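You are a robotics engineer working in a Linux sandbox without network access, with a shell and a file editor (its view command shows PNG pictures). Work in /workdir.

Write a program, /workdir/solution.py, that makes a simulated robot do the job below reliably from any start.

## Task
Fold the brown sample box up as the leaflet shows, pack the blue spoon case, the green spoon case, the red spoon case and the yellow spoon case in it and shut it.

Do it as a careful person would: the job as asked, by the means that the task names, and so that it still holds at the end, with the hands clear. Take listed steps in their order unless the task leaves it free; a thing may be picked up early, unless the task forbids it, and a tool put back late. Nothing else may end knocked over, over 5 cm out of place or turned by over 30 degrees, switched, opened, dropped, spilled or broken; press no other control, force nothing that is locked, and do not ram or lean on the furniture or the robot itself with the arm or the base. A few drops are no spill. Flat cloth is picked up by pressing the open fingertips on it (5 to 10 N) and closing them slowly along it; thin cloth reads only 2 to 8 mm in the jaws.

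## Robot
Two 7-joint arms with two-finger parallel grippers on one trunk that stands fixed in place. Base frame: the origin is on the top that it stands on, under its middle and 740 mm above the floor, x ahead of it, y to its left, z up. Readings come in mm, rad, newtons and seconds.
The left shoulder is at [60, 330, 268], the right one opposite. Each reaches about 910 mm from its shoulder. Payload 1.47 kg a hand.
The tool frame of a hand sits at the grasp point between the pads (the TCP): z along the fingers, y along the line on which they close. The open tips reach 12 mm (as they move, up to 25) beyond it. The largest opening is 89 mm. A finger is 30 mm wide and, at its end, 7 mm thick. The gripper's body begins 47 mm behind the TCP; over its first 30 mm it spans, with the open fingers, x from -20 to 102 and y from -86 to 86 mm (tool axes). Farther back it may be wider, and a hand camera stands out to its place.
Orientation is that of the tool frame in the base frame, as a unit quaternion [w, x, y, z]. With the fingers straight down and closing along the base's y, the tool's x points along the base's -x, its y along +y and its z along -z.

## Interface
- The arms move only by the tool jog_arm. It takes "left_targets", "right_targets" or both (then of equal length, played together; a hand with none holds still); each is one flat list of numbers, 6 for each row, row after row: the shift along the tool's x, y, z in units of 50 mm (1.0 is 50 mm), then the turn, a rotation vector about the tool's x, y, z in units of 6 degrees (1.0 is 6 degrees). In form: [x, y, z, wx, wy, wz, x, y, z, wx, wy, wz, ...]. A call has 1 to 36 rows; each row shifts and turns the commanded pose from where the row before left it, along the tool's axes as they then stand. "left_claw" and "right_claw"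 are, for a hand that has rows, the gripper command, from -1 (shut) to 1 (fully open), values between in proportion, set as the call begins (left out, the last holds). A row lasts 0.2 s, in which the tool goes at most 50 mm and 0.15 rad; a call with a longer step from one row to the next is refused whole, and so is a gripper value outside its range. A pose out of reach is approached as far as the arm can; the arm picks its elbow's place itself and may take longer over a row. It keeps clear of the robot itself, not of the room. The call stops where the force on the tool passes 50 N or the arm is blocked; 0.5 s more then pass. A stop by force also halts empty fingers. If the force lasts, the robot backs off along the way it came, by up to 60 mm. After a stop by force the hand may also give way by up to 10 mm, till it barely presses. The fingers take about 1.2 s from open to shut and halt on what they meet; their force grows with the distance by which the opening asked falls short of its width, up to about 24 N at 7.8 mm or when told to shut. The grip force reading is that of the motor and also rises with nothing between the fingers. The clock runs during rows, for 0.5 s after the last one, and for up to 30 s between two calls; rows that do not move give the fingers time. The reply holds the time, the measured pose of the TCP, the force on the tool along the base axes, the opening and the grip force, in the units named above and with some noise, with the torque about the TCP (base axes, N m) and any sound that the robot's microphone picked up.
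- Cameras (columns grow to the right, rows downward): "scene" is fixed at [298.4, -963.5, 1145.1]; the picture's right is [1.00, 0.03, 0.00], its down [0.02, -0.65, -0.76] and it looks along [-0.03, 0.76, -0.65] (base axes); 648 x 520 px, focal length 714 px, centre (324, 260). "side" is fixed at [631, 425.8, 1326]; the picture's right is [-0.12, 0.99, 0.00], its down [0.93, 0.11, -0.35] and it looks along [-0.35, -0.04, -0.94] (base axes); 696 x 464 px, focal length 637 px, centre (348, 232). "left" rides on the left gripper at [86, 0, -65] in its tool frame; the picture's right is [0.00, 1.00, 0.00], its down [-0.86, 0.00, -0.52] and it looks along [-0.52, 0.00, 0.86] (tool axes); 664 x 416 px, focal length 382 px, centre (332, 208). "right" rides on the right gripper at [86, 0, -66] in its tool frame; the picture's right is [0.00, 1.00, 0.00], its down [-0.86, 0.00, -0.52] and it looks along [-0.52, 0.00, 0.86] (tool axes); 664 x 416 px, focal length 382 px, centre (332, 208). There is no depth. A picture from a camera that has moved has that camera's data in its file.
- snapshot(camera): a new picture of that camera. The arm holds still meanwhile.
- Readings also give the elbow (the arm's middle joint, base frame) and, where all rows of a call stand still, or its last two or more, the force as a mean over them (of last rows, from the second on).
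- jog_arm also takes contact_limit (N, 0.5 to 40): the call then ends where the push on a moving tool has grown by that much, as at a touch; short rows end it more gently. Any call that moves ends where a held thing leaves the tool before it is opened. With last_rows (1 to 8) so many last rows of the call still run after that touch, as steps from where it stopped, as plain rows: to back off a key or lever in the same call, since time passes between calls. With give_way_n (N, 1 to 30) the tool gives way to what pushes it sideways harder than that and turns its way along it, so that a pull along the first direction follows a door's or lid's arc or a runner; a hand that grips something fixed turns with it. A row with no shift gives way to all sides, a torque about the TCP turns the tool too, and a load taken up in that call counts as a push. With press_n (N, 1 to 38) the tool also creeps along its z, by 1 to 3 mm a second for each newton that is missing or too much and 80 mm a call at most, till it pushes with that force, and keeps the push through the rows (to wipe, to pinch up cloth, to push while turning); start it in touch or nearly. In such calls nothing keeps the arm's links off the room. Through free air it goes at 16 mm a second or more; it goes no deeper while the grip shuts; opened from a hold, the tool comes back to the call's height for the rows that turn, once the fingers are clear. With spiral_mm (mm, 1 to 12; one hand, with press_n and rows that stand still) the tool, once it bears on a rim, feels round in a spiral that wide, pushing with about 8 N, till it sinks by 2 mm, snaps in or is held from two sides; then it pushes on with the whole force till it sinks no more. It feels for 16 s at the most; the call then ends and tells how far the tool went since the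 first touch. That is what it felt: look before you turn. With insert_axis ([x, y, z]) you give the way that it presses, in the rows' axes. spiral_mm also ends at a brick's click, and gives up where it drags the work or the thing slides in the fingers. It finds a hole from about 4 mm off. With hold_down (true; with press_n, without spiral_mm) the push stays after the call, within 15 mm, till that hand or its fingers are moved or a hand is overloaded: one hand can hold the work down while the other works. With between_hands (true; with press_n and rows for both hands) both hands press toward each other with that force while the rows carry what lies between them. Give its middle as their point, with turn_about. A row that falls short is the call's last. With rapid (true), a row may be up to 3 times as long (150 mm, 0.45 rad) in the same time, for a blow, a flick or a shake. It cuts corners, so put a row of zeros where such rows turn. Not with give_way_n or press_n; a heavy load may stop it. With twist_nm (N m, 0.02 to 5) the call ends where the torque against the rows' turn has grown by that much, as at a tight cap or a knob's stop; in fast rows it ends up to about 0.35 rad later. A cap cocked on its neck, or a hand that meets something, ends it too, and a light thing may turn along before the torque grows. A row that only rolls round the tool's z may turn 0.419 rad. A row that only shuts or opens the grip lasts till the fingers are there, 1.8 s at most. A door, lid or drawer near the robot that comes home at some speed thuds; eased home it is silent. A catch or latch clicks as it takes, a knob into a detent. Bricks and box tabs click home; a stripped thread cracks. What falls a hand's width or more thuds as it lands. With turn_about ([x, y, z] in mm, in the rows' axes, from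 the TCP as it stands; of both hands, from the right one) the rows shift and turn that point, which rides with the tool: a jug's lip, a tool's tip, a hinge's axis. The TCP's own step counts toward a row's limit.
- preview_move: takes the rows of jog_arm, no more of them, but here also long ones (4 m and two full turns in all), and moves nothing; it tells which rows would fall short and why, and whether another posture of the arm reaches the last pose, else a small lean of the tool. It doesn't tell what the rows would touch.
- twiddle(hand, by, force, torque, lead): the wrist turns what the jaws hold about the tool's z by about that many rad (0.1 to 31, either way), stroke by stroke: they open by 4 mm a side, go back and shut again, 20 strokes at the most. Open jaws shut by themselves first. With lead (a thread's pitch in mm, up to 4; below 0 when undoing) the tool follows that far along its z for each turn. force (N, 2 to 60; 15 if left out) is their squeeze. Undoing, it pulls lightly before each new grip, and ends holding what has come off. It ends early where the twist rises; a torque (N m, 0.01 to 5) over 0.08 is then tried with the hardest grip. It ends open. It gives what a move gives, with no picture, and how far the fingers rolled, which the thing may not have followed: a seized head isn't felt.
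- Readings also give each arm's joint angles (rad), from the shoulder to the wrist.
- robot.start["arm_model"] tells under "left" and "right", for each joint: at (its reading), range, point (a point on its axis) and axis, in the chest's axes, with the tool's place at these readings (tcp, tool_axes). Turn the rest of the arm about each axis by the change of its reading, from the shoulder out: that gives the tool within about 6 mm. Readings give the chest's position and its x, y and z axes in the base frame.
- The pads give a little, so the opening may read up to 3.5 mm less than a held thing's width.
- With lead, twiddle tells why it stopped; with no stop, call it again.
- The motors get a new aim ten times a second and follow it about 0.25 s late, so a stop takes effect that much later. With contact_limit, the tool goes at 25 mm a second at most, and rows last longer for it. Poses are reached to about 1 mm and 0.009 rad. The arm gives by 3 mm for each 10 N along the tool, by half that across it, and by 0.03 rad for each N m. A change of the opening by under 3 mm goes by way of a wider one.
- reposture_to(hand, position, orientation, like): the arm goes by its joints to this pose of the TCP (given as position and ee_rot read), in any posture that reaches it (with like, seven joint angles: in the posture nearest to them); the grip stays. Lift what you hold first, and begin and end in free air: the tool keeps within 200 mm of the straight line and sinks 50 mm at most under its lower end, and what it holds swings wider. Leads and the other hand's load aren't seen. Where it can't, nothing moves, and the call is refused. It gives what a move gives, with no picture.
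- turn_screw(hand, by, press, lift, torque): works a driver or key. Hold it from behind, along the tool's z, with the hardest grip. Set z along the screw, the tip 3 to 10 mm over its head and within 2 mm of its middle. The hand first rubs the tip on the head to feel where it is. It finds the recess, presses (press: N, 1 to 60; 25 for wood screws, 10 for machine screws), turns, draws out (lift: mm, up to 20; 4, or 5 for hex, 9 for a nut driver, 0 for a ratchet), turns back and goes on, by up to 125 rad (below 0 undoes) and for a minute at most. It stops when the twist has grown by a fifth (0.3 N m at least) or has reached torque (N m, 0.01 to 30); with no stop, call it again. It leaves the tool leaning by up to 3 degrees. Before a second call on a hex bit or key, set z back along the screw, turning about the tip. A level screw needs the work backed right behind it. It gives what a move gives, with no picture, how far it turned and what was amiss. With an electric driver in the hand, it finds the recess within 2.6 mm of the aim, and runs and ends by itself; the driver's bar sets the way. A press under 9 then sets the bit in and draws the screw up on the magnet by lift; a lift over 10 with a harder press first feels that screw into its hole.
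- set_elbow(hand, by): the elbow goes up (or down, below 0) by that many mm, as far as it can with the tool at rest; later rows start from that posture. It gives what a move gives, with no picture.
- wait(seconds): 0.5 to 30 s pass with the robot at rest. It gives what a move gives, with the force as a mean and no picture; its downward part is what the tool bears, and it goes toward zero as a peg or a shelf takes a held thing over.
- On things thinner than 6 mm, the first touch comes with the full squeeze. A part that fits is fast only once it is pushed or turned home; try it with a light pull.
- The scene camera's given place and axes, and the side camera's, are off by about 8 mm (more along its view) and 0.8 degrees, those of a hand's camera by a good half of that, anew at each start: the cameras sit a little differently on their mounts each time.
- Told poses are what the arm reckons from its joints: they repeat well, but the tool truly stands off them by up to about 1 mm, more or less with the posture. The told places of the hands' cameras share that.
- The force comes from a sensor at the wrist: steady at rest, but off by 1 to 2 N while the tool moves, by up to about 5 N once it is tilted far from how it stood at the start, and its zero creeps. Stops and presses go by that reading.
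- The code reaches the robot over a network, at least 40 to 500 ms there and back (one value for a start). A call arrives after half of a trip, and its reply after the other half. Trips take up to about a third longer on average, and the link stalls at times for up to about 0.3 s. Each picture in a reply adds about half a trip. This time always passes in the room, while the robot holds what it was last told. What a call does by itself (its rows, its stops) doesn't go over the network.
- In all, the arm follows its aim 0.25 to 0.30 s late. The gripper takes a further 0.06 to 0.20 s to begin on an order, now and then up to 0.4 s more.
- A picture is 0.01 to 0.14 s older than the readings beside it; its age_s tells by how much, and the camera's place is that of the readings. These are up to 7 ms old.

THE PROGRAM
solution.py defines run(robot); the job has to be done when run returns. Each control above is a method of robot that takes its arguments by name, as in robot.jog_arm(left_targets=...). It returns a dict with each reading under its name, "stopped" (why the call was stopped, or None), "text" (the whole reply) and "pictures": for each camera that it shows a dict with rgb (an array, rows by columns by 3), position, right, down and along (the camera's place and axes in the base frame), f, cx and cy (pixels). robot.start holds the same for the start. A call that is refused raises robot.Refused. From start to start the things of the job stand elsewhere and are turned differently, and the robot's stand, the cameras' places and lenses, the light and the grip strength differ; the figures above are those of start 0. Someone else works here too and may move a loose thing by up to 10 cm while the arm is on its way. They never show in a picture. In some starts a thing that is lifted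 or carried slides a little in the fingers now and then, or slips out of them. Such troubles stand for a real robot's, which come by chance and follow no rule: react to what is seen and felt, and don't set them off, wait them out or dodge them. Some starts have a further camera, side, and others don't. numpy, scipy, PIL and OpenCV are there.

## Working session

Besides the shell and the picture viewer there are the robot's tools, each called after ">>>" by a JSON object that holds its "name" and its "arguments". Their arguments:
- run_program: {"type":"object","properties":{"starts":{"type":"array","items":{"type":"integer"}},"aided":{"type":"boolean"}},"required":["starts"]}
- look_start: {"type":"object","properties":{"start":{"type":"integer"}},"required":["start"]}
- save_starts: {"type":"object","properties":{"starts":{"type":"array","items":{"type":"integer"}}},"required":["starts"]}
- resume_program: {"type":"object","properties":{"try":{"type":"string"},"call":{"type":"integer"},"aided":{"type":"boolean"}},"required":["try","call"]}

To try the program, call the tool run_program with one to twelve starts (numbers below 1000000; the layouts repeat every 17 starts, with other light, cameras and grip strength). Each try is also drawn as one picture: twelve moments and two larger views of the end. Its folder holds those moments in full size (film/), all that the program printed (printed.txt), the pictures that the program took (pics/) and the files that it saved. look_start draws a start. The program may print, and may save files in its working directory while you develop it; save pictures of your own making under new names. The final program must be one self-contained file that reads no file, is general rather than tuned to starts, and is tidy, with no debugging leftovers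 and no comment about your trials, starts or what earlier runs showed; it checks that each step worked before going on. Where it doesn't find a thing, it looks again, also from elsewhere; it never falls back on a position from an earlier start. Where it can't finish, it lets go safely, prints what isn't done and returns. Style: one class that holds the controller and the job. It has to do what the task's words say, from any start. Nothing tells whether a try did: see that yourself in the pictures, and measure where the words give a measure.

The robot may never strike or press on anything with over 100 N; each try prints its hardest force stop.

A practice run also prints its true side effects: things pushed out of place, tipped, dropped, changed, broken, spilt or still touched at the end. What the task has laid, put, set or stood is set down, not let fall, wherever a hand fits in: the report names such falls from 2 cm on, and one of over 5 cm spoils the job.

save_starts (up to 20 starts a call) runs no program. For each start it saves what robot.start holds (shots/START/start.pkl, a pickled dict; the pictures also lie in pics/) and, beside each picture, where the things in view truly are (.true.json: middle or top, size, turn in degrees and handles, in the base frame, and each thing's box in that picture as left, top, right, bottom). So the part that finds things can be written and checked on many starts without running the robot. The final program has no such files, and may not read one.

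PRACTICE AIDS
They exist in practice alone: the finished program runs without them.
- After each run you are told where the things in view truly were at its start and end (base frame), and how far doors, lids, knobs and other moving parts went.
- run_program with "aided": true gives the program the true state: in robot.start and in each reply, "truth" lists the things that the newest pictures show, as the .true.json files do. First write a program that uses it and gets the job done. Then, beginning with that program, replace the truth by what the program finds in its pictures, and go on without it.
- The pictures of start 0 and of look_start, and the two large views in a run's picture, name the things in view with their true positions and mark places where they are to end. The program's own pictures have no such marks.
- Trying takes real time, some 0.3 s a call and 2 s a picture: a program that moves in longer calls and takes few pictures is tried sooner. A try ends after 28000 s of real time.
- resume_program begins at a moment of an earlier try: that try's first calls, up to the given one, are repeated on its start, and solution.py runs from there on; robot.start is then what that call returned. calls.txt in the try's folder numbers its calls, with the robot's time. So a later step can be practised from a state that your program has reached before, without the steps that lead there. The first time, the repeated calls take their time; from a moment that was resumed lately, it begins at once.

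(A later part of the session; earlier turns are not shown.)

>>> {"name": "resume_program", "arguments": {"try": "059_start13", "call": 96, "aided": true}}

```text
start 13: the program did not end by itself; ended at 172 s after 31 calls; force stops 2, the hardest at 50 N; side effects: none; picture: runs/062_start13/film.png
truly, at the start (base frame, mm): brown sample box middle [200.0, 125.0, 2.0], turned 108.0 degrees; blue spoon case middle [218.0, 490.0, 14.0], turned -87.0 degrees; brown sample box inside top [198.0, 124.0, 3.0], turned 108.0 degrees; green spoon case middle [217.0, 392.0, 14.0], turned -92.0 degrees; red spoon case middle [292.0, 490.0, 14.0], turned -94.0 degrees; yellow spoon case middle [291.0, 392.0, 14.0], turned -88.0 degrees; blue t-shirt middle [-31.0, 651.0, 22.0], its own corners (two of the hem, then the upper outer ends) [[-190.0, 760.0, 40.0], [80.0, 751.0, 34.0], [126.0, 628.0, 20.0], [-169.0, 605.0, 36.0]], the middle of its top edge [4.0, 526.0, 44.0], 23% lying open; laundry basket middle [-35.0, 650.0, 25.0], turned 90.0 degrees; brown sample box left front ear middle [323.0, 44.0, 2.0], turned to -0.0 degrees (shut 90.0, open 0.0); brown sample box inner wall middle [336.0, 169.0, 2.0], turned to -0.0 degrees (shut 90.0, open 0.0); brown sample box wall top middle [311.0, 161.0, 2.0], turned to -0.0 degrees (shut 90.0, open 0.0); brown sample box front wall middle [286.0, 153.0, 2.0], turned to -0.0 degrees (shut 90.0, open 0.0); brown sample box left side middle [235.0, 15.0, 2.0], turned to 0.0 degrees (shut 90.0, open 0.0); steel tray middle [255.0, 441.0, 6.0], turned -90.0 degrees
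truly, at the end (base frame, mm): brown sample box middle [263.0, 140.0, 2.0], turned 107.0 degrees; blue spoon case middle [218.0, 490.0, 14.0], turned -87.0 degrees; brown sample box inside top [262.0, 140.0, 3.0], turned 107.0 degrees; green spoon case middle [217.0, 392.0, 14.0], turned -92.0 degrees; red spoon case middle [292.0, 490.0, 14.0], turned -94.0 degrees; yellow spoon case middle [291.0, 392.0, 14.0], turned -88.0 degrees; brown sample box left side middle [297.0, 30.0, 2.0], turned to 0.3 degrees (shut 90.0, open 0.0); brown sample box left back ear middle [211.0, 4.0, 2.0], turned to 0.2 degrees (shut 90.0, open 0.0); brown sample box back wall middle [177.0, 114.0, 2.0], turned to 0.0 degrees (shut 90.0, open 0.0); brown sample box left front ear middle [385.0, 57.0, 2.0], turned to 0.0 degrees (shut 90.0, open 0.0); brown sample box left lid wing middle [123.0, -11.0, 2.0], turned to 0.0 degrees (shut 90.0, open 0.0); brown sample box front wall middle [350.0, 166.0, 2.0], turned to 0.0 degrees (shut 90.0, open 0.0); brown sample box lid middle [95.0, 90.0, 2.0], turned to -0.0 degrees (shut 90.0, open 0.0); brown sample box wall top middle [375.0, 174.0, 2.0], turned to 0.0 degrees (shut 90.0, open 0.0); brown sample box inner wall middle [401.0, 182.0, 2.0], turned to 0.0 degrees (shut 90.0, open 0.0); brown sample box right side middle [230.0, 251.0, 2.0], turned to 0.2 degrees (shut 90.0, open 0.0)
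truly, parts that move: brown sample box left front ear turns from 90 (shut) to 0 (open) degrees: -0 at the start, -0 to -0 on the way, 0 at the end; brown sample box inner wall turns from 90 (shut) to 0 (open) degrees: -0 at the start, -0 to -0 on the way, 0 at the end; brown sample box wall top turns from 90 (shut) to 0 (open) degrees: -0 at the start, -0 to -0 on the way, 0 at the end; brown sample box front wall turns from 90 (shut) to 0 (open) degrees: -0 at the start, -0 to -0 on the way, 0 at the end; brown sample box left side turns from 90 (shut) to 0 (open) degrees: 0 at the start, 0 to 0.3 on the way, 0.3 at the end; brown sample box back wall turns from 90 (shut) to 0 (open) degrees: 0 at the start, 0 to 0 on the way, 0 at the end; brown sample box right side turns from 90 (shut) to 0 (open) degrees: 0.1 at the start, 0.1 to 0.2 on the way, 0.2 at the end; brown sample box left back ear turns from 90 (shut) to 0 (open) degrees: 0.2 at the start, 0.2 to 0.2 on the way, 0.2 at the end
stopped
```

```bash
cd /workdir; sed 's/  */ /g' runs/062_start13/log.txt | grep -v snap | cut -c1-260
```

```text
76 148s wai l F[-1.3 3.1 9.1] 
AIM RESET left
AIM RESET right
 BOX [236.0, 108.0, 2.0] 106.0
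78 150s jog <module> L [237.8 97.4 27.4] F[-0.4 -0.6 1.2] g0.0 stopped in row 7 (left hand): the force on the tool passed its limit at 50 N (the readings are from after the stop); the commanded pose is now the measured one
 TEXT stops so far: 1, the hardest at 50 N | stopped in row 7 (left hand): the force on the tool passed its limit at 50 N (the readings are from after the stop); the commanded pose is now the measured one
 BOX [237.0, 102.0, 2.0] 106.0
80 151s wai <module> 
 rest [237.9 97.6 27.4] [-0.2 -0.5 0.6]
81 155s jog <module> L [268.6 154.7 27. ] F[-3.8 -4. 12. ] g0.0 
 TEXT stops so far: 1, the hardest at 50 N
 BOX [263.0, 141.0, 2.0] 107.0
83 156s wai <module> l F[-3.7 -3.7 12. ] 
 rest [268.7 154.8 27. ] [-3.7 -3.7 12. ]
84 158s jog <module> L [268.6 154.3 27.2] F[-0.9 -0.8 1.8] g0.0 stopped in row 5 (left hand): the force on the tool passed its limit at 50 N (the readings are from after the stop); the commanded pose is now the measured one
 TEXT stops so far: 2, the hardest at 50 N | stopped in row 5 (left hand): the force on the tool passed its limit at 50 N (the readings are from after the stop); the commanded pose is now the measured one
 BOX [263.0, 140.0, 2.0] 107.0
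86 159s wai <module> 
 rest [268.9 154.2 27.3] [-0.6 -0.1 1. ]
87 160s jog <module>/rise L [268.6 154.1 124.4] F[-0.2 -0.3 -0.1] g0.0 
[0.3 0.1 0.6]
88 163s rep <module>/travel L [209.1 439.6 169.6] F[-0. -0.4 0. ] g0.0 
89 166s rep <module>/travel R [ 29. -7.9 125. ] F[ 0. -0.3 -0.2] g0.0 
 [ 40. 0. 125.] pole -11 ball 10 apart 201 upper 263 room -28 right hand would fall short: row 31, 32, 33, 34, 35 (row 31: the arm would meet the robot's body; short by 8.0
 [32. 60. 45.] pole -17 ball 16 apart 165 upper 216 room -39 right hand would fall short: row 32, 33, 34, 35 (row 32: the arm would meet the robot's body; short by 4.0 mm 
 all ok [ 8. 125. 45.]
 all ok [ 8. 125. 45.]
 [160. 200. 45.] pole 63 ball 18 apart 103 upper 118 room 42 right hand would fall short: row 16, 17, 18, 19, 20, 21, 22, 23, 24, 25, 26, 27, 28, 29, 30, 31, 32, 33, 34, 3
 [168. 200. 125.] pole 67 ball 18 apart 78 upper 122 room 45 right hand would fall short: row 15, 16, 17, 18, 19, 20, 21, 22, 23, 24, 25, 26, 27, 28, 29, 30, 31, 32, 33, 3
 all ok [ 8. 125. 200.]
 [150. 188. 45.] pole 58 ball 18 apart 103 upper 121 room 36 right hand would fall short: row 12, 13, 14, 15, 16, 17, 18, 19, 20, 21, 22, 23, 24, 25, 26, 27, 28, 29, 30, 3
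 [150. 164. 125.] pole 65 ball 17 apart 88 upper 141 room 45 right hand would fall short: row 9, 10, 11, 12, 13, 14, 15, 16, 17, 18, 19, 20, 21, 22, 23, 24, 25, 26, 27, 28
 all ok [220. 372. 125.]
90 169s rep <module>/travel R [ 127. -270.9 250.2] F[-0.1 -0.2 -0.1] g0.0 
91 171s rep <module>/travel L [ 12.8 47.7 124.3] F[-0.2 -0.3 0. ] g0.0 
 [ 110. -200. 45.] pole 33 ball 18 apart 82 upper 93 room 12 left hand would fall short: row 21, 22, 23, 24, 25, 26, 27, 28, 29, 30, 31, 32, 33, 34, 35 (row 21: the arm wo
 [ 150. -240. 45.] pole 57 ball 19 apart 75 upper 81 room 15 left hand would fall short: row 26, 27, 28, 29, 30, 31, 32, 33, 34, 35 (row 26: the arm would meet the robot's
 [ 150. -256. 125.] pole 57 ball 18 apart 24 upper 71 room 2 left hand would fall short: row 28, 29, 30, 31, 32, 33, 34, 35 (row 28: the arm would meet the other arm; shor
 all ok [ 220. -312. 45.]
 all ok [ 220. -312. 125.]
END t 171 real 59
```

```bash
cd /workdir; ls; wc -l src/*; cat src/a_head.py src/b_util.py src/b_init.py
```

```text
build.sh
dev
lg.sh
mk.py
montage.py
pic.py
pics
runs
shots
solution.py
src
start0
survey.pkl
sv
v
   84 src/a_head.py
   20 src/b_init.py
  188 src/b_util.py
  250 src/c_motion.py
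  374 src/d_vision.py
  235 src/e_plan.py
  303 src/f_ops.py
  131 src/g_job.py
    4 src/h_run.py
 1589 total
"""Fold the sample box, pack the four spoon cases and shut the lid.

Lengths are in mm and angles in degrees.  A pose is (TCP, tool axes).  The box frame has its origin
under the middle of the box's floor, u toward the front wall, v to the left of u and z up; a place
is (x, y, angle) of that frame on the table.
"""
import itertools
import re
from collections import Counter
from contextlib import suppress
from types import SimpleNamespace

import cv2
import numpy as np
from scipy import ndimage, sparse
from scipy.optimize import least_squares
from scipy.sparse.csgraph import connected_components, dijkstra
from scipy.spatial import ConvexHull, cKDTree
from scipy.spatial.transform import Rotation

HANDS = ('left', 'right')
OTHER = {'left': 'right', 'right': 'left'}
U, V, UP = np.eye(3)

# The arm: each link's end in that link's axes, and the joints that turn the other way on the left.
UPPER_ARM, FOREARM, WRIST = np.array([[52.5, 0, 293], [-77.5, 0, 342.5], [-76, 0, 247]])
MIRROR = {'left': np.array([-1, 1, -1, 1, -1, 1, -1]), 'right': np.ones(7)}
FOOT_RADIUS, ELBOW_ROOM = 64.0, 200.0
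# The hand as balls in the tool frame: x, y, z, radius, and the share of the opening added to y.
HAND = np.array([[0, s * y, z, r, s * k] for y, z, r, k in
                 ((3, 11, 13, .5), (5, -10, 16, .5), (22, -40, 23, .42), (13, -78, 38, 0), (13, -112, 38, 0))
                 for s in (1, -1)]
                + [[-40, 0, -102, 25, 0], [52, 0, -108, 20, 0], [92, 0, -82, 27, 0],
                   [0, 0, -158, 43, 0], [0, 0, -203, 45, 0], [0, 0, -247, 48, 0]], float)
LINK_BALLS, WRIST_BALLS = 6, 14
RADII = np.r_[HAND[:, 3], 58, 58, 58, 60, 66, 62]
CAMERA_PLACE = np.array([86.0, 0.0, -65.0])
CAMERA_AXES = np.array([[0, -.855, -.519], [1, 0, 0], [0, -.519, .855]])
STEREO_STEPS = CAMERA_AXES.T[:2] * [[45], [-45]]
FULL_GAP = 88.8
HOVER, LOOKOUT = 125.0, 270.0

# The map of the room: its lowest corner, its number of cells and their size.
MAP_CORNER, MAP_SHAPE, CELL = np.array([-400.0, -1000.0, 0.0]), (130, 200, 45), 10.0
AREA = np.array([(x, y, 0) for x in range(0, 601, 50) for y in range(-650, 651, 50)], float)

# The blank: panel -> (the panel it hangs on, a point of its crease, the way out from there, outline).
CARD = 3.0
PANELS = {
    'floor': (None, (0, 0), U, [(-66.5, -91.5), (66.5, -91.5), (66.5, 91.5), (-66.5, 91.5)]),
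    'front wall': ('floor', (66.5, 0), U, [(66.5, -91.5), (113.5, -91.5), (113.5, 91.5), (66.5, 91.5)]),
    'wall top': ('front wall', (113.5, 0), U, [(113.5, -89), (119.5, -89), (119.5, 89), (113.5, 89)]),
    'inner wall': ('wall top', (119.5, 0), U, [(119.5, -89), (165.5, -87), (165.5, 87), (119.5, 89)]),
    'back wall': ('floor', (-66.5, 0), -U, [(-66.5, -91.5), (-113.5, -91.5), (-113.5, 91.5), (-66.5, 91.5)]),
    'lid': ('back wall', (-113.5, 0), -U, [(-113.5, -87), (-236, -87), (-236, 87), (-113.5, 87)]),
    'flap': ('lid', (-236, 0), -U, [(-236, -82), (-274, -70), (-274, 70), (-236, 82)]),
}
SIDES = {'left': -1, 'right': 1}
for side_name, sign in SIDES.items():
    for part, (parent, crease, out, corners) in {
        'side': ('floor', (0, 91.5), V, [(-63.5, 91.5), (63.5, 91.5), (63.5, 138.5), (-63.5, 138.5)]),
        'front ear': (side_name + ' side', (63.5, 115), U,
                      [(63.5, 93.5), (123.5, 93.5), (123.5, 127), (103.5, 137), (63.5, 137)]),
        'back ear': (side_name + ' side', (-63.5, 115), -U,
                     [(-63.5, 93.5), (-117.5, 93.5), (-117.5, 127), (-97.5, 137), (-63.5, 137)]),
        'wing': ('lid', (-185, 87), V, [(-119, 87), (-125, 101), (-139, 114.5), (-160, 126), (-214, 126), (-229, 87)]),
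        'tab': ('inner wall', (165.5, 51), U, [(165.5, 33), (168.5, 33), (168.5, 69), (165.5, 69)]),
    }.items():
        PANELS[side_name + ' ' + part] = (parent, np.multiply(crease, (1, sign)), out * (1, sign, 1),
                                          np.multiply(corners, (1, sign)))
LID_PIVOT, BACK_HEIGHT, LID_LENGTH = np.array([-66.5, 0, CARD / 2]), 47.0, 122.5
PINCH = np.array([63.5, 0, 17])
SETTING = 36  # rows for which a fold is held so that it springs back less
CREASED = ['left side', 'right side', 'flap', 'left wing', 'right wing']
ROLLED = dict.fromkeys(['front wall', 'wall top', 'inner wall', 'left side', 'right side',
                        'left front ear', 'right front ear'], 90.0)
SHUT = dict.fromkeys(['back wall', 'lid', 'flap', 'left wing', 'right wing', 'left back ear', 'right back ear'], 90.0)

# The cases: their width, the corners of their dark outline, the range of hue and the saturation of each, and their places in the box.
CASE_WIDTH = 36.0
CASE_CORNERS = np.array(list(itertools.product((-29, 29), (-16, 16), (5, 20))), float)
HUES = {'blue': (195, 245, .6), 'green': (95, 175, .42), 'red': (-20, 14, .6), 'yellow': (38, 65, .65)}
SLOTS = np.array([(u, v, 0) for u in (-29, 23) for v in (-42, 42)], float)
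GRASP_GAP, GRASP_HEIGHT = 52.0, 8.0


class Trouble(Exception):
    """A move or a step did not go as it should."""


class NoWay(Trouble):
    """An arm cannot get to where it is wanted."""


def sin(angle):
    return np.sin(np.radians(angle))


def cos(angle):
    return np.cos(np.radians(angle))


def wrap(angle, period=360.0):
    return (angle + period / 2) % period - period / 2


def norm(vector):
    return np.linalg.norm(vector, axis=-1)


def unit(vector):
    return vector / np.maximum(norm(vector), 1e-9)[..., None]


def dot(a, b):
    return (a * b).sum(-1)


def bearing(vector):
    return np.degrees(np.arctan2(vector[..., 1], vector[..., 0]))


def heading(angle):
    return np.stack([cos(angle), sin(angle), np.zeros_like(angle, float)], -1)


def yaw(angle):
    first = heading(angle)
    return np.stack([first, np.cross(UP, first), first * 0 + UP], -1)


def grid(*values):
    return np.stack(np.meshgrid(*values, indexing='ij'), -1).astype(float)


def axes(fingers, camera):
    """Tool axes from the way the fingers point and the side that the camera is on."""
    z = unit(fingers)
    x = unit(camera - z * dot(camera, z))
    return np.column_stack([x, np.cross(z, x), z])


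def leaning(toward, angle):
    """The way the fingers point when the hand's body leans toward a level direction."""
    return -toward * sin(angle) - UP * cos(angle)


def tip_pose(point, fingers, camera, gap=0.0):
    """The pose that puts the middle between the fingertips at a point."""
    turn = axes(fingers, camera)
    reach = np.sqrt(55.0 ** 2 - (gap / 2 - 9.6) ** 2) - 29.85
    return np.asarray(point, float) - turn[:, 2] * reach, turn


def moved(pose, by):
    return pose[0] + by, pose[1]


def above(pose, height):
    return moved(pose, UP * max(0.0, height - pose[0][2]))


def stack(poses):
    return np.array([pose[0] for pose in poses]), np.array([pose[1] for pose in poses])


def subdivided(poses, step):
    """A way through poses in steps that a row can take."""
    way = poses[:1]
    for (point, turn), (goal, goal_turn) in zip(poses, poses[1:]):
        twist = Rotation.from_matrix(turn.T @ goal_turn).as_rotvec()
        count = max(1, int(np.ceil(max(norm(goal - point) / step, norm(twist) / .12) - 1e-6)))
        way += [(point + (goal - point) * share, turn @ Rotation.from_rotvec(twist * share).as_matrix())
                for share in np.arange(1, count + 1) / count]
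    return way


def rows(way):
    """The flat list of rows that leads from each of these poses to the next."""
    points, turns = stack(way)
    back = turns[:-1].transpose(0, 2, 1)
    shifts = (back @ np.diff(points, axis=0)[..., None])[..., 0]
    twists = Rotation.from_matrix(back @ turns[1:]).as_rotvec(degrees=True)
    return np.c_[shifts / 50, twists / 6].round(7).ravel().tolist()


def spread(place, points):
    """Points of the box frame in the base frame, for one place or for a stack of them."""
    place = np.asarray(place, float)
    return points @ np.swapaxes(yaw(place[..., 2]), -1, -2) + (place * (1, 1, 0))[..., None, :]


def placed(place, pose):
    """A pose of the box frame in the base frame."""
    return spread(place, pose[0][None])[0], yaw(place[2]) @ pose[1]


def rim(corners, spacing):
    """Points along the edges of a polygon."""
    return np.concatenate([np.linspace(a, b, int(norm(b - a) / spacing) + 1, endpoint=False)
                           for a, b in zip(corners, np.roll(corners, -1, 0))])


def panels(folds):
    """The corners of each panel, its outer face first, at these angles of the creases."""
    frames, shape = {None: (np.eye(3), np.zeros(3))}, {}
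    for name, (parent, crease, out, corners) in PANELS.items():
        turn, shift = frames[parent]
        angle, pivot = folds.get(name, 0.0), np.array([*crease, CARD / 2])
        if angle:
            bend = Rotation.from_rotvec(np.cross(out, UP) * angle, degrees=True).as_matrix()
            turn, shift = turn @ bend, shift + turn @ (pivot - bend @ pivot)
        frames[name] = turn, shift
        shape[name] = np.array([(u, v, z) for z in (0, CARD) for u, v in corners]) @ turn.T + shift
    return shape


def edges(folds, names=PANELS, spacing=20.0):
    """Points along the edges of these panels."""
    shape = panels(folds)
    return np.concatenate([rim(shape[name][:len(shape[name]) // 2], spacing) for name in names])


def family(name):
    """A panel and all that hang on it."""
    return [name] * (name in PANELS) + [kin for child in PANELS if PANELS[child][0] == name for kin in family(child)]


def outcomes(name):
    """The angles at which the creases may stand after a try at a step, the intended ones first."""
    if name in CREASED:
        return [{**dict.fromkeys(family(name), -33.0 * (angle > 40)), name: angle} for angle in (83, 0, 12, 30, 55)]
    if 'ear' in name:
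        return [{name: angle} for angle in (80 if 'front' in name else 90, -33, 0, 30)]
    if name == 'front wall':
        return [ROLLED] + [dict(zip(ROLLED, (*angles, 77, 77, 80, 80)))
                           for angles in ((0, 0, 0), (3, 3, 8), (25, 20, 0), (25, 40, 20), (45, 60, 40))]
    raised = [{**SHUT, 'back wall': back, 'lid': lid}
              for back, lid in ((25, 25), (0, 0), (8, 8), (16, 16), (34, 34), (45, 45), (0, 25), (25, 8), (40, 15))]
    shut = [{**SHUT, 'lid': angle} for angle in (90, 80, 70, 55)]
    return {'back wall': raised, 'lid': shut + raised}.get(name, [{}])


def stance(work, hold=(), gaps=(0, 0), hands=HANDS, **details):
    """A way to do a step: key poses of the working and the holding hand, their openings, and who may work."""
    return SimpleNamespace(work=work, hold=hold, gaps=gaps, hands=hands, **details)


def holding(point, away, camera):
    """The pose of shut fingertips on flat card, with the hand leaning away from the work."""
    return tip_pose(point + CARD * UP, leaning(away, 15), camera)


def upright(origin, out, camera):
    """A function that gives the pose of shut, upright fingertips by distance out from a point and height."""
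    return lambda distance, height: tip_pose(origin + out * distance + UP * height, -UP, camera)


def lid_end(back, lid):
    """Where the lid's far crease is at these angles of the back wall and the lid."""
    return LID_PIVOT + BACK_HEIGHT * rising(back) + LID_LENGTH * rising(back + lid)


def rising(angle):
    """The direction of a panel behind the floor that has risen by an angle."""
    return UP * sin(angle) - U * cos(angle)


def pushing(point, lean, camera, under=0.0, gap=0.0):
    """The pose in which the front finger, leaning back, has a point on its face this far from its tip."""
    fingers, face = leaning(-U, lean), rising(180 - lean)
    return tip_pose(point + fingers * under - face * (gap / 2 + min(12, 6.5 + under / 4)), fingers, camera, gap)


class Job:
    """The controller of both arms, and the job that it does with them."""

    def __init__(self, robot):
        start = robot.start
        self.robot, self.last = robot, start
        self.shoulder = {hand: np.add(start['chest position'], start['arm_model'][hand]['point'][1]) for hand in HANDS}
        self.aim = {hand: self.pose(hand) for hand in HANDS}
        self.zero = {hand: np.zeros(3) for hand in HANDS}
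        self.load = {hand: 0.0 for hand in HANDS}
        self.mounts = np.zeros((2, 6))
        self.tints = {hand: np.ones(3, np.float32) for hand in HANDS}
        self.place, self.folds, self.cases, self.slots = None, {}, {}, {}
        self.done, self.tries, self.barred, self.calibrated, self.clicks = set(), Counter(), [], False, 0
        self.table = np.zeros((0, 3))
        self.inside = np.array([picture['position'] for picture in start['pictures'].values()], float)
        arms = [self.discs(self.balls_now(hand)[0], RADII + 45) for hand in HANDS]
        self.chart(np.zeros((0, 3)), np.concatenate([*arms, self.discs(list(self.shoulder.values()), ELBOW_ROOM)]))
```

```bash
cd /workdir; cat src/c_motion.py
```

```text
    # ------------------------------------------------------------------ moving the arms

    def pose(self, hand):
        w, x, y, z = self.last[hand + '_ee_rot']
        return np.array(self.last[hand + '_position'], float), Rotation.from_quat([x, y, z, w]).as_matrix()

    def joints(self, hand):
        return np.array(self.last[hand + '_joint angles'], float)

    def gap(self, hand):
        return self.last[hand + '_finger_gap']

    def force(self, hand):
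        """The force on the tool since it was last tared, in the box frame."""
        return (np.array(self.last[hand + '_ft_force'], float) - self.zero[hand]) @ yaw(self.place[2])

    def tare(self, hand):
        self.zero[hand] = np.array(self.last[hand + '_ft_force'], float)

    def jog(self, paths, step=40.0, gaps=None, rest=0, limit=None):
        """Move hands through lists of poses; a hand without any keeps its aim, and so its push."""
        ways = {hand: subdivided([self.aim[hand], *paths.get(hand, ())], step) for hand in HANDS}
        count = max(map(len, ways.values())) + rest
        ways = {hand: way + way[-1:] * (count - len(way)) for hand, way in ways.items()}
        extra = {hand + '_claw': float(np.clip(2 * gap / FULL_GAP - 1, -1, 1)) for hand, gap in (gaps or {}).items()}
        if limit:
            extra['contact_limit'] = limit
        for first in range(0, count - 1, 36):
            targets = {hand + '_targets': rows(way[first:first + 37]) for hand, way in ways.items()}
            self.last = self.robot.jog_arm(**targets, **extra)
            self.clicks += self.last['text'].count('click')
            eased = re.search(r'row (\d+).*left the tool', self.last['stopped'] or '')
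            if eased and not any(self.load.values()):  # card that gives way between the fingers ends a call too
                self.aim = {hand: self.pose(hand) for hand in HANDS}
                left = min(first + int(eased[1]) + 1, count - 1)
                return self.jog({hand: way[left:] for hand, way in ways.items()}, step, None, 0, limit)
            if self.last['stopped']:
                break
        self.arrive({hand: path[-1] for hand, path in paths.items()})

    def arrive(self, goals):
        """Note the new aims, or raise if the last call was stopped or fell short of them."""
        trouble = self.last['stopped']
        for hand, goal in goals.items():
            self.aim[hand] = goal
            short = norm(self.pose(hand)[0] - goal[0])
            if not trouble and short > 6 + .35 * norm(self.last[hand + '_ft_force']):
                trouble = 'the %s hand stayed %.0f mm short of its aim' % (hand, short)
        if trouble:
            self.aim = {hand: self.pose(hand) for hand in HANDS}
            raise Trouble(trouble)

    def go(self, hand, poses, gap=None, **options):
        """Move one hand through poses of the box frame."""
        self.jog({hand: [placed(self.place, pose) for pose in poses]},
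                 gaps=None if gap is None else {hand: gap}, **options)

    def nudge(self, hand, by, **options):
        """Shift one hand's aim along the axes of the box frame."""
        self.jog({hand: [moved(self.aim[hand], yaw(self.place[2]) @ by)]}, **options)

    def grip(self, gaps):
        """Open or shut hands and give the fingers time."""
        change = max((abs(gap - self.gap(hand)) for hand, gap in gaps.items()), default=0)
        if change > 1:
            self.jog({}, gaps=gaps, rest=2 + int(change / 14))

    def rise(self, hands=HANDS, height=HOVER):
        self.jog({hand: [above(self.aim[hand], height)] for hand in hands}, step=25)

    # ------------------------------------------------------------------ reach and clearance

    def links(self, hand, joints):
        """TCP, tool axes, wrist and elbow for a stack of joint angles."""
        q = np.atleast_2d(joints) * MIRROR[hand]
        upper = Rotation.from_euler('ZYZ', q[:, :3])
        lower = upper * Rotation.from_euler('YZ', q[:, 3:5] * (1, 0))
        last = lower * Rotation.from_euler('ZY', q[:, 4:6])
        elbow = self.shoulder[hand] + upper.apply(UPPER_ARM)
        wrist = elbow + lower.apply(FOREARM)
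        turns = (last * Rotation.from_rotvec(np.outer(q[:, 6] + np.pi, UP))).as_matrix()
        return wrist + last.apply(WRIST), turns, wrist, elbow

    def posture(self, hand, points, turns, passing=False):
        """For stacked poses with the elbow up: the links, the joint angles and the margin of reach.

        In poses that are only passed, the wrist may straighten: the arm then swings its elbow aside.
        """
        shoulder, fingers = self.shoulder[hand], turns[:, :, 2]
        upper, lower = norm(UPPER_ARM), norm(FOREARM)
        back = points - fingers * WRIST[2]
        outward = unit((back - shoulder) * (1, 1, 0))
        aside = unit(outward - fingers * dot(outward, fingers)[:, None])
        for _ in range(4):
            wrist = back + aside * WRIST[0]
            span, level = norm(wrist - shoulder), unit((wrist - shoulder) * (1, 1, 0))
            corner = np.arccos(np.clip((upper ** 2 + span ** 2 - lower ** 2) / (2 * upper * span), -1, 1))
            rise = np.arcsin((wrist - shoulder)[:, 2] / span) + corner
            elbow = shoulder + upper * (level * np.cos(rise)[:, None] + UP * np.sin(rise)[:, None])
            fall = np.arctan2((wrist - elbow)[:, 2], dot(wrist - elbow, level)) + np.arctan(FOREARM[0] / FOREARM[2])
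            forearm = level * np.cos(fall)[:, None] + UP * np.sin(fall)[:, None]
            across = forearm - fingers * dot(forearm, fingers)[:, None]
            bend = dot(across, aside)
            aside = unit(aside + 2 * unit(across) * np.sign(bend)[:, None])
        roll = np.arctan2(dot(aside, turns[:, :, 1]), dot(aside, turns[:, :, 0]))
        pitch = np.arctan2(UPPER_ARM[2], UPPER_ARM[0]) - rise
        sideways, hinge = np.cross(UP, level), np.cross(aside, fingers)
        joints = np.stack([np.radians(bearing(level)), pitch, 0 * pitch, np.pi / 2 - pitch - fall,
                           np.arctan2(dot(np.cross(sideways, hinge), forearm), dot(sideways, hinge)),
                           np.arctan2(bend, dot(forearm, fingers)), -roll], -1) * MIRROR[hand]
        wrist_margin = np.where(passing & (bend < .3), 99, np.minimum(100 * (2.9 - abs(roll)), 250 * (bend - .12)))
        margin = np.min([span - 150, 632 - span, dot(wrist - shoulder, outward) - 60, wrist_margin], axis=0)
        return (points, turns, wrist, elbow), joints, margin

    def balls(self, hand, links, gap):
        """The middles of the balls that stand for an arm, those of the hand first."""
        points, turns, wrist, elbow = links
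        local = HAND[:, :3] + np.outer(HAND[:, 4], V) * gap
        arm = [wrist + (elbow - wrist) * t for t in (0, .25, .5, .75, 1)] + [(elbow + self.shoulder[hand]) / 2]
        return np.concatenate([points[:, None] + local @ turns.transpose(0, 2, 1), np.stack(arm, 1)], 1)

    def balls_at(self, hand, poses, gap):
        return self.balls(hand, self.posture(hand, *stack(poses))[0], gap)

    def balls_now(self, hand):
        return self.balls(hand, self.pose_links(hand), self.gap(hand))

    def pose_links(self, hand):
        return stack([self.pose(hand)]) + self.links(hand, self.joints(hand))[2:]

    def clearance(self, balls, first=0):
        """How far each stack of balls keeps from the room's things, from this ball on, and from the robot's feet."""
        cells = np.moveaxis((balls - MAP_CORNER) / CELL, -1, 0)
        clear = ndimage.map_coordinates(self.field, cells, order=1, mode='nearest')
        clear[:, :first] = np.inf
        clear[:, :len(HAND)] = np.minimum(clear[:, :len(HAND)], self.off_feet(balls[:, :len(HAND)]))
        return (clear - RADII).min(1)

    def off_feet(self, points):
        """How far points stay from the arms' columns, their flanges and the plugs behind them."""
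        x, y, z = np.moveaxis(points, -1, 0)
        ahead, aside = x - self.shoulder['left'][0], abs(y) - self.shoulder['left'][1]
        column = np.hypot(ahead, aside) - np.interp(z, (20, 45, 170, 210), (FOOT_RADIUS, 49, 49, FOOT_RADIUS))
        return np.minimum(column, np.sqrt((ahead + 70) ** 2 + aside ** 2 + (z - 25) ** 2) - 35)

    def room(self, hand, points, turns, gap=0.0, first=0):
        """For stacked poses, the lesser of the margin of reach and the clearance."""
        links, _, margin = self.posture(hand, points, turns)
        return np.minimum(margin, self.clearance(self.balls(hand, links, gap), first))

    @staticmethod
    def apart(mine, theirs, hands=True):
        """The clearance between two arms, for each posture of one against each of the other."""
        a, b = mine.reshape(-1, 3), theirs.reshape(-1, 3)
        off = np.sqrt(np.maximum(dot(a, a)[:, None] + dot(b, b) - 2 * a @ b.T, 0))
        off = off.reshape(*mine.shape[:2], *theirs.shape[:2])
        if not hands:
            off[:, :WRIST_BALLS, :, :WRIST_BALLS] = np.inf
        return (off - RADII[:, None, None] - RADII).min(axis=(1, 3))

    # ------------------------------------------------------------------ travelling

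    def route(self, hand, start, joints, goal, other):
        """Poses to pass on a free way up, across by the joints and down, or None."""
        box = cKDTree(spread(self.place, edges(self.folds))) if self.place is not None else None

        def free(balls):
            off = (box.query(balls)[0] - RADII).min(1) - self.load[hand] if box else np.full(len(balls), 99.0)
            return np.array([self.clearance(balls), self.apart(balls, other)[:, 0], off]).min(1)

        ends = np.r_[self.balls(hand, self.links(hand, joints), self.gap(hand)), self.balls_at(hand, [goal], self.gap(hand))]
        needed = np.minimum(free(ends) - 4, (0, 15, 20))
        foot = self.shoulder[hand] * (1, 1, 0)
        detours = [(0, None), *itertools.product((.5, 0, 1), (400, 300, 235, 500))]
        for (share, radius), height in itertools.product(detours, (HOVER, 190, LOOKOUT)):
            way = [above(start, height), above(goal, height)]
            if radius:
                middle = self.links(hand, (1 - share, share) @ self.posture(hand, *stack(way))[1])
                way.insert(1, (foot + unit((middle[0][0] - foot) * (1, 1, 0)) * radius + UP * height, middle[1][0]))
            _, stops, margin = self.posture(hand, *stack([start, *way, goal]))
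            rise = stops[1] - stops[0]
            stops[:2] = joints, joints + rise * (abs(rise).max() < 1)
            passed = np.concatenate([np.linspace(a, b, 12) for a, b in zip(stops, stops[1:])])
            links = self.links(hand, passed)
            if margin[1:-1].min() >= min(0, margin[[0, -1]].min()) - 5 and links[0][12:-12, 2].min() > HOVER - 25 \
                    and np.all(free(self.balls(hand, links, self.gap(hand))) >= needed):
                return way + [goal]
        return None

    def follow(self, hand, way):
        """Take a route: straight up, across by the joints where it is far, and straight down."""
        if norm(way[0][0] - self.aim[hand][0]) > 2:
            self.jog({hand: way[:1]}, step=25)
        for pose in way[1:-1]:
            like = self.posture(hand, *stack([pose]))[1][0]
            if abs(like - self.joints(hand)).max() < .3:
                self.jog({hand: [pose]})
                continue
            x, y, z, w = Rotation.from_matrix(pose[1]).as_quat().tolist()
            self.aim[OTHER[hand]] = self.pose(OTHER[hand])
            try:
                self.last = self.robot.reposture_to(hand=hand, position=pose[0].tolist(), orientation=[w, x, y, z],
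                                                    like=like.tolist())
            except self.robot.Refused as refusal:
                raise NoWay('the %s arm was refused its way: %s' % (hand, refusal))
            self.arrive({hand: pose})
        if norm(way[-1][0] - way[-2][0]) > 2:
            self.jog({hand: way[-1:]}, step=25)

    def rests(self, hand, avoid):
        """Poses in which an arm may wait clear of some postures of the other, the best first."""
        foot = self.shoulder[hand] * (1, 1, 0)
        roll = self.joints(hand)[6] * MIRROR[hand][6]
        poses = [(foot + heading(angle) * radius + UP * height, axes(-UP, heading(angle - np.degrees(turn))))
                 for angle in range(-90, 91, 15) for radius in (270, 330, 400) for height in (170, 250)
                 for turn in (np.clip(roll, -2.6, 2.6), 0, 1.5, -1.5)]
        links, joints, margin = self.posture(hand, *stack(poses))
        balls = self.balls(hand, links, self.gap(hand))
        room, apart = np.minimum(margin, self.clearance(balls)), self.apart(balls, avoid).min(1)
        merit = np.minimum(apart, 90) + np.minimum(room, 25) - 10 * abs(joints - self.joints(hand)).sum(1)
        return [poses[i] for i in np.argsort(-merit) if room[i] > 3 and apart[i] > 5][:1]

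    def travel(self, goals, later=()):
        """Bring hands to poses of the base frame; an idle arm also makes way for the later poses of the other."""
        goals = dict(goals)
        ends = {hand: self.balls_at(hand, [goal, *later], self.gap(hand)) for hand, goal in goals.items()}
        for hand in HANDS:
            if hand not in goals and self.apart(self.balls_now(hand), ends[OTHER[hand]]).min() < 40:
                goals.update({hand: pose for pose in self.rests(hand, ends[OTHER[hand]])})
        asides = [[(hand, pose) for pose in self.rests(
            hand, np.concatenate([self.balls_now(OTHER[hand]), ends.get(OTHER[hand], self.balls_now(OTHER[hand]))]))]
            for hand in HANDS]
        for before in ([], *asides, asides[0] + asides[1], asides[1] + asides[0]):
            for order in itertools.permutations(goals.items()):
                at = {hand: (self.aim[hand], self.joints(hand)) for hand in HANDS}
                balls, legs = {hand: self.balls_now(hand) for hand in HANDS}, []
                for hand, goal in before + list(order):
                    end = self.balls_at(hand, [goal], self.gap(hand))
                    way = self.apart(end, balls[OTHER[hand]]).min() > -3 and self.route(
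                        hand, *at[hand], goal, balls[OTHER[hand]])
                    if not way:
                        break
                    legs.append((hand, way))
                    at[hand], balls[hand] = (goal, self.posture(hand, *stack([goal]))[1][0]), end
                else:
                    for hand, way in legs:
                        self.follow(hand, way)
                    return
        raise NoWay('there is no free way for the arms')
```

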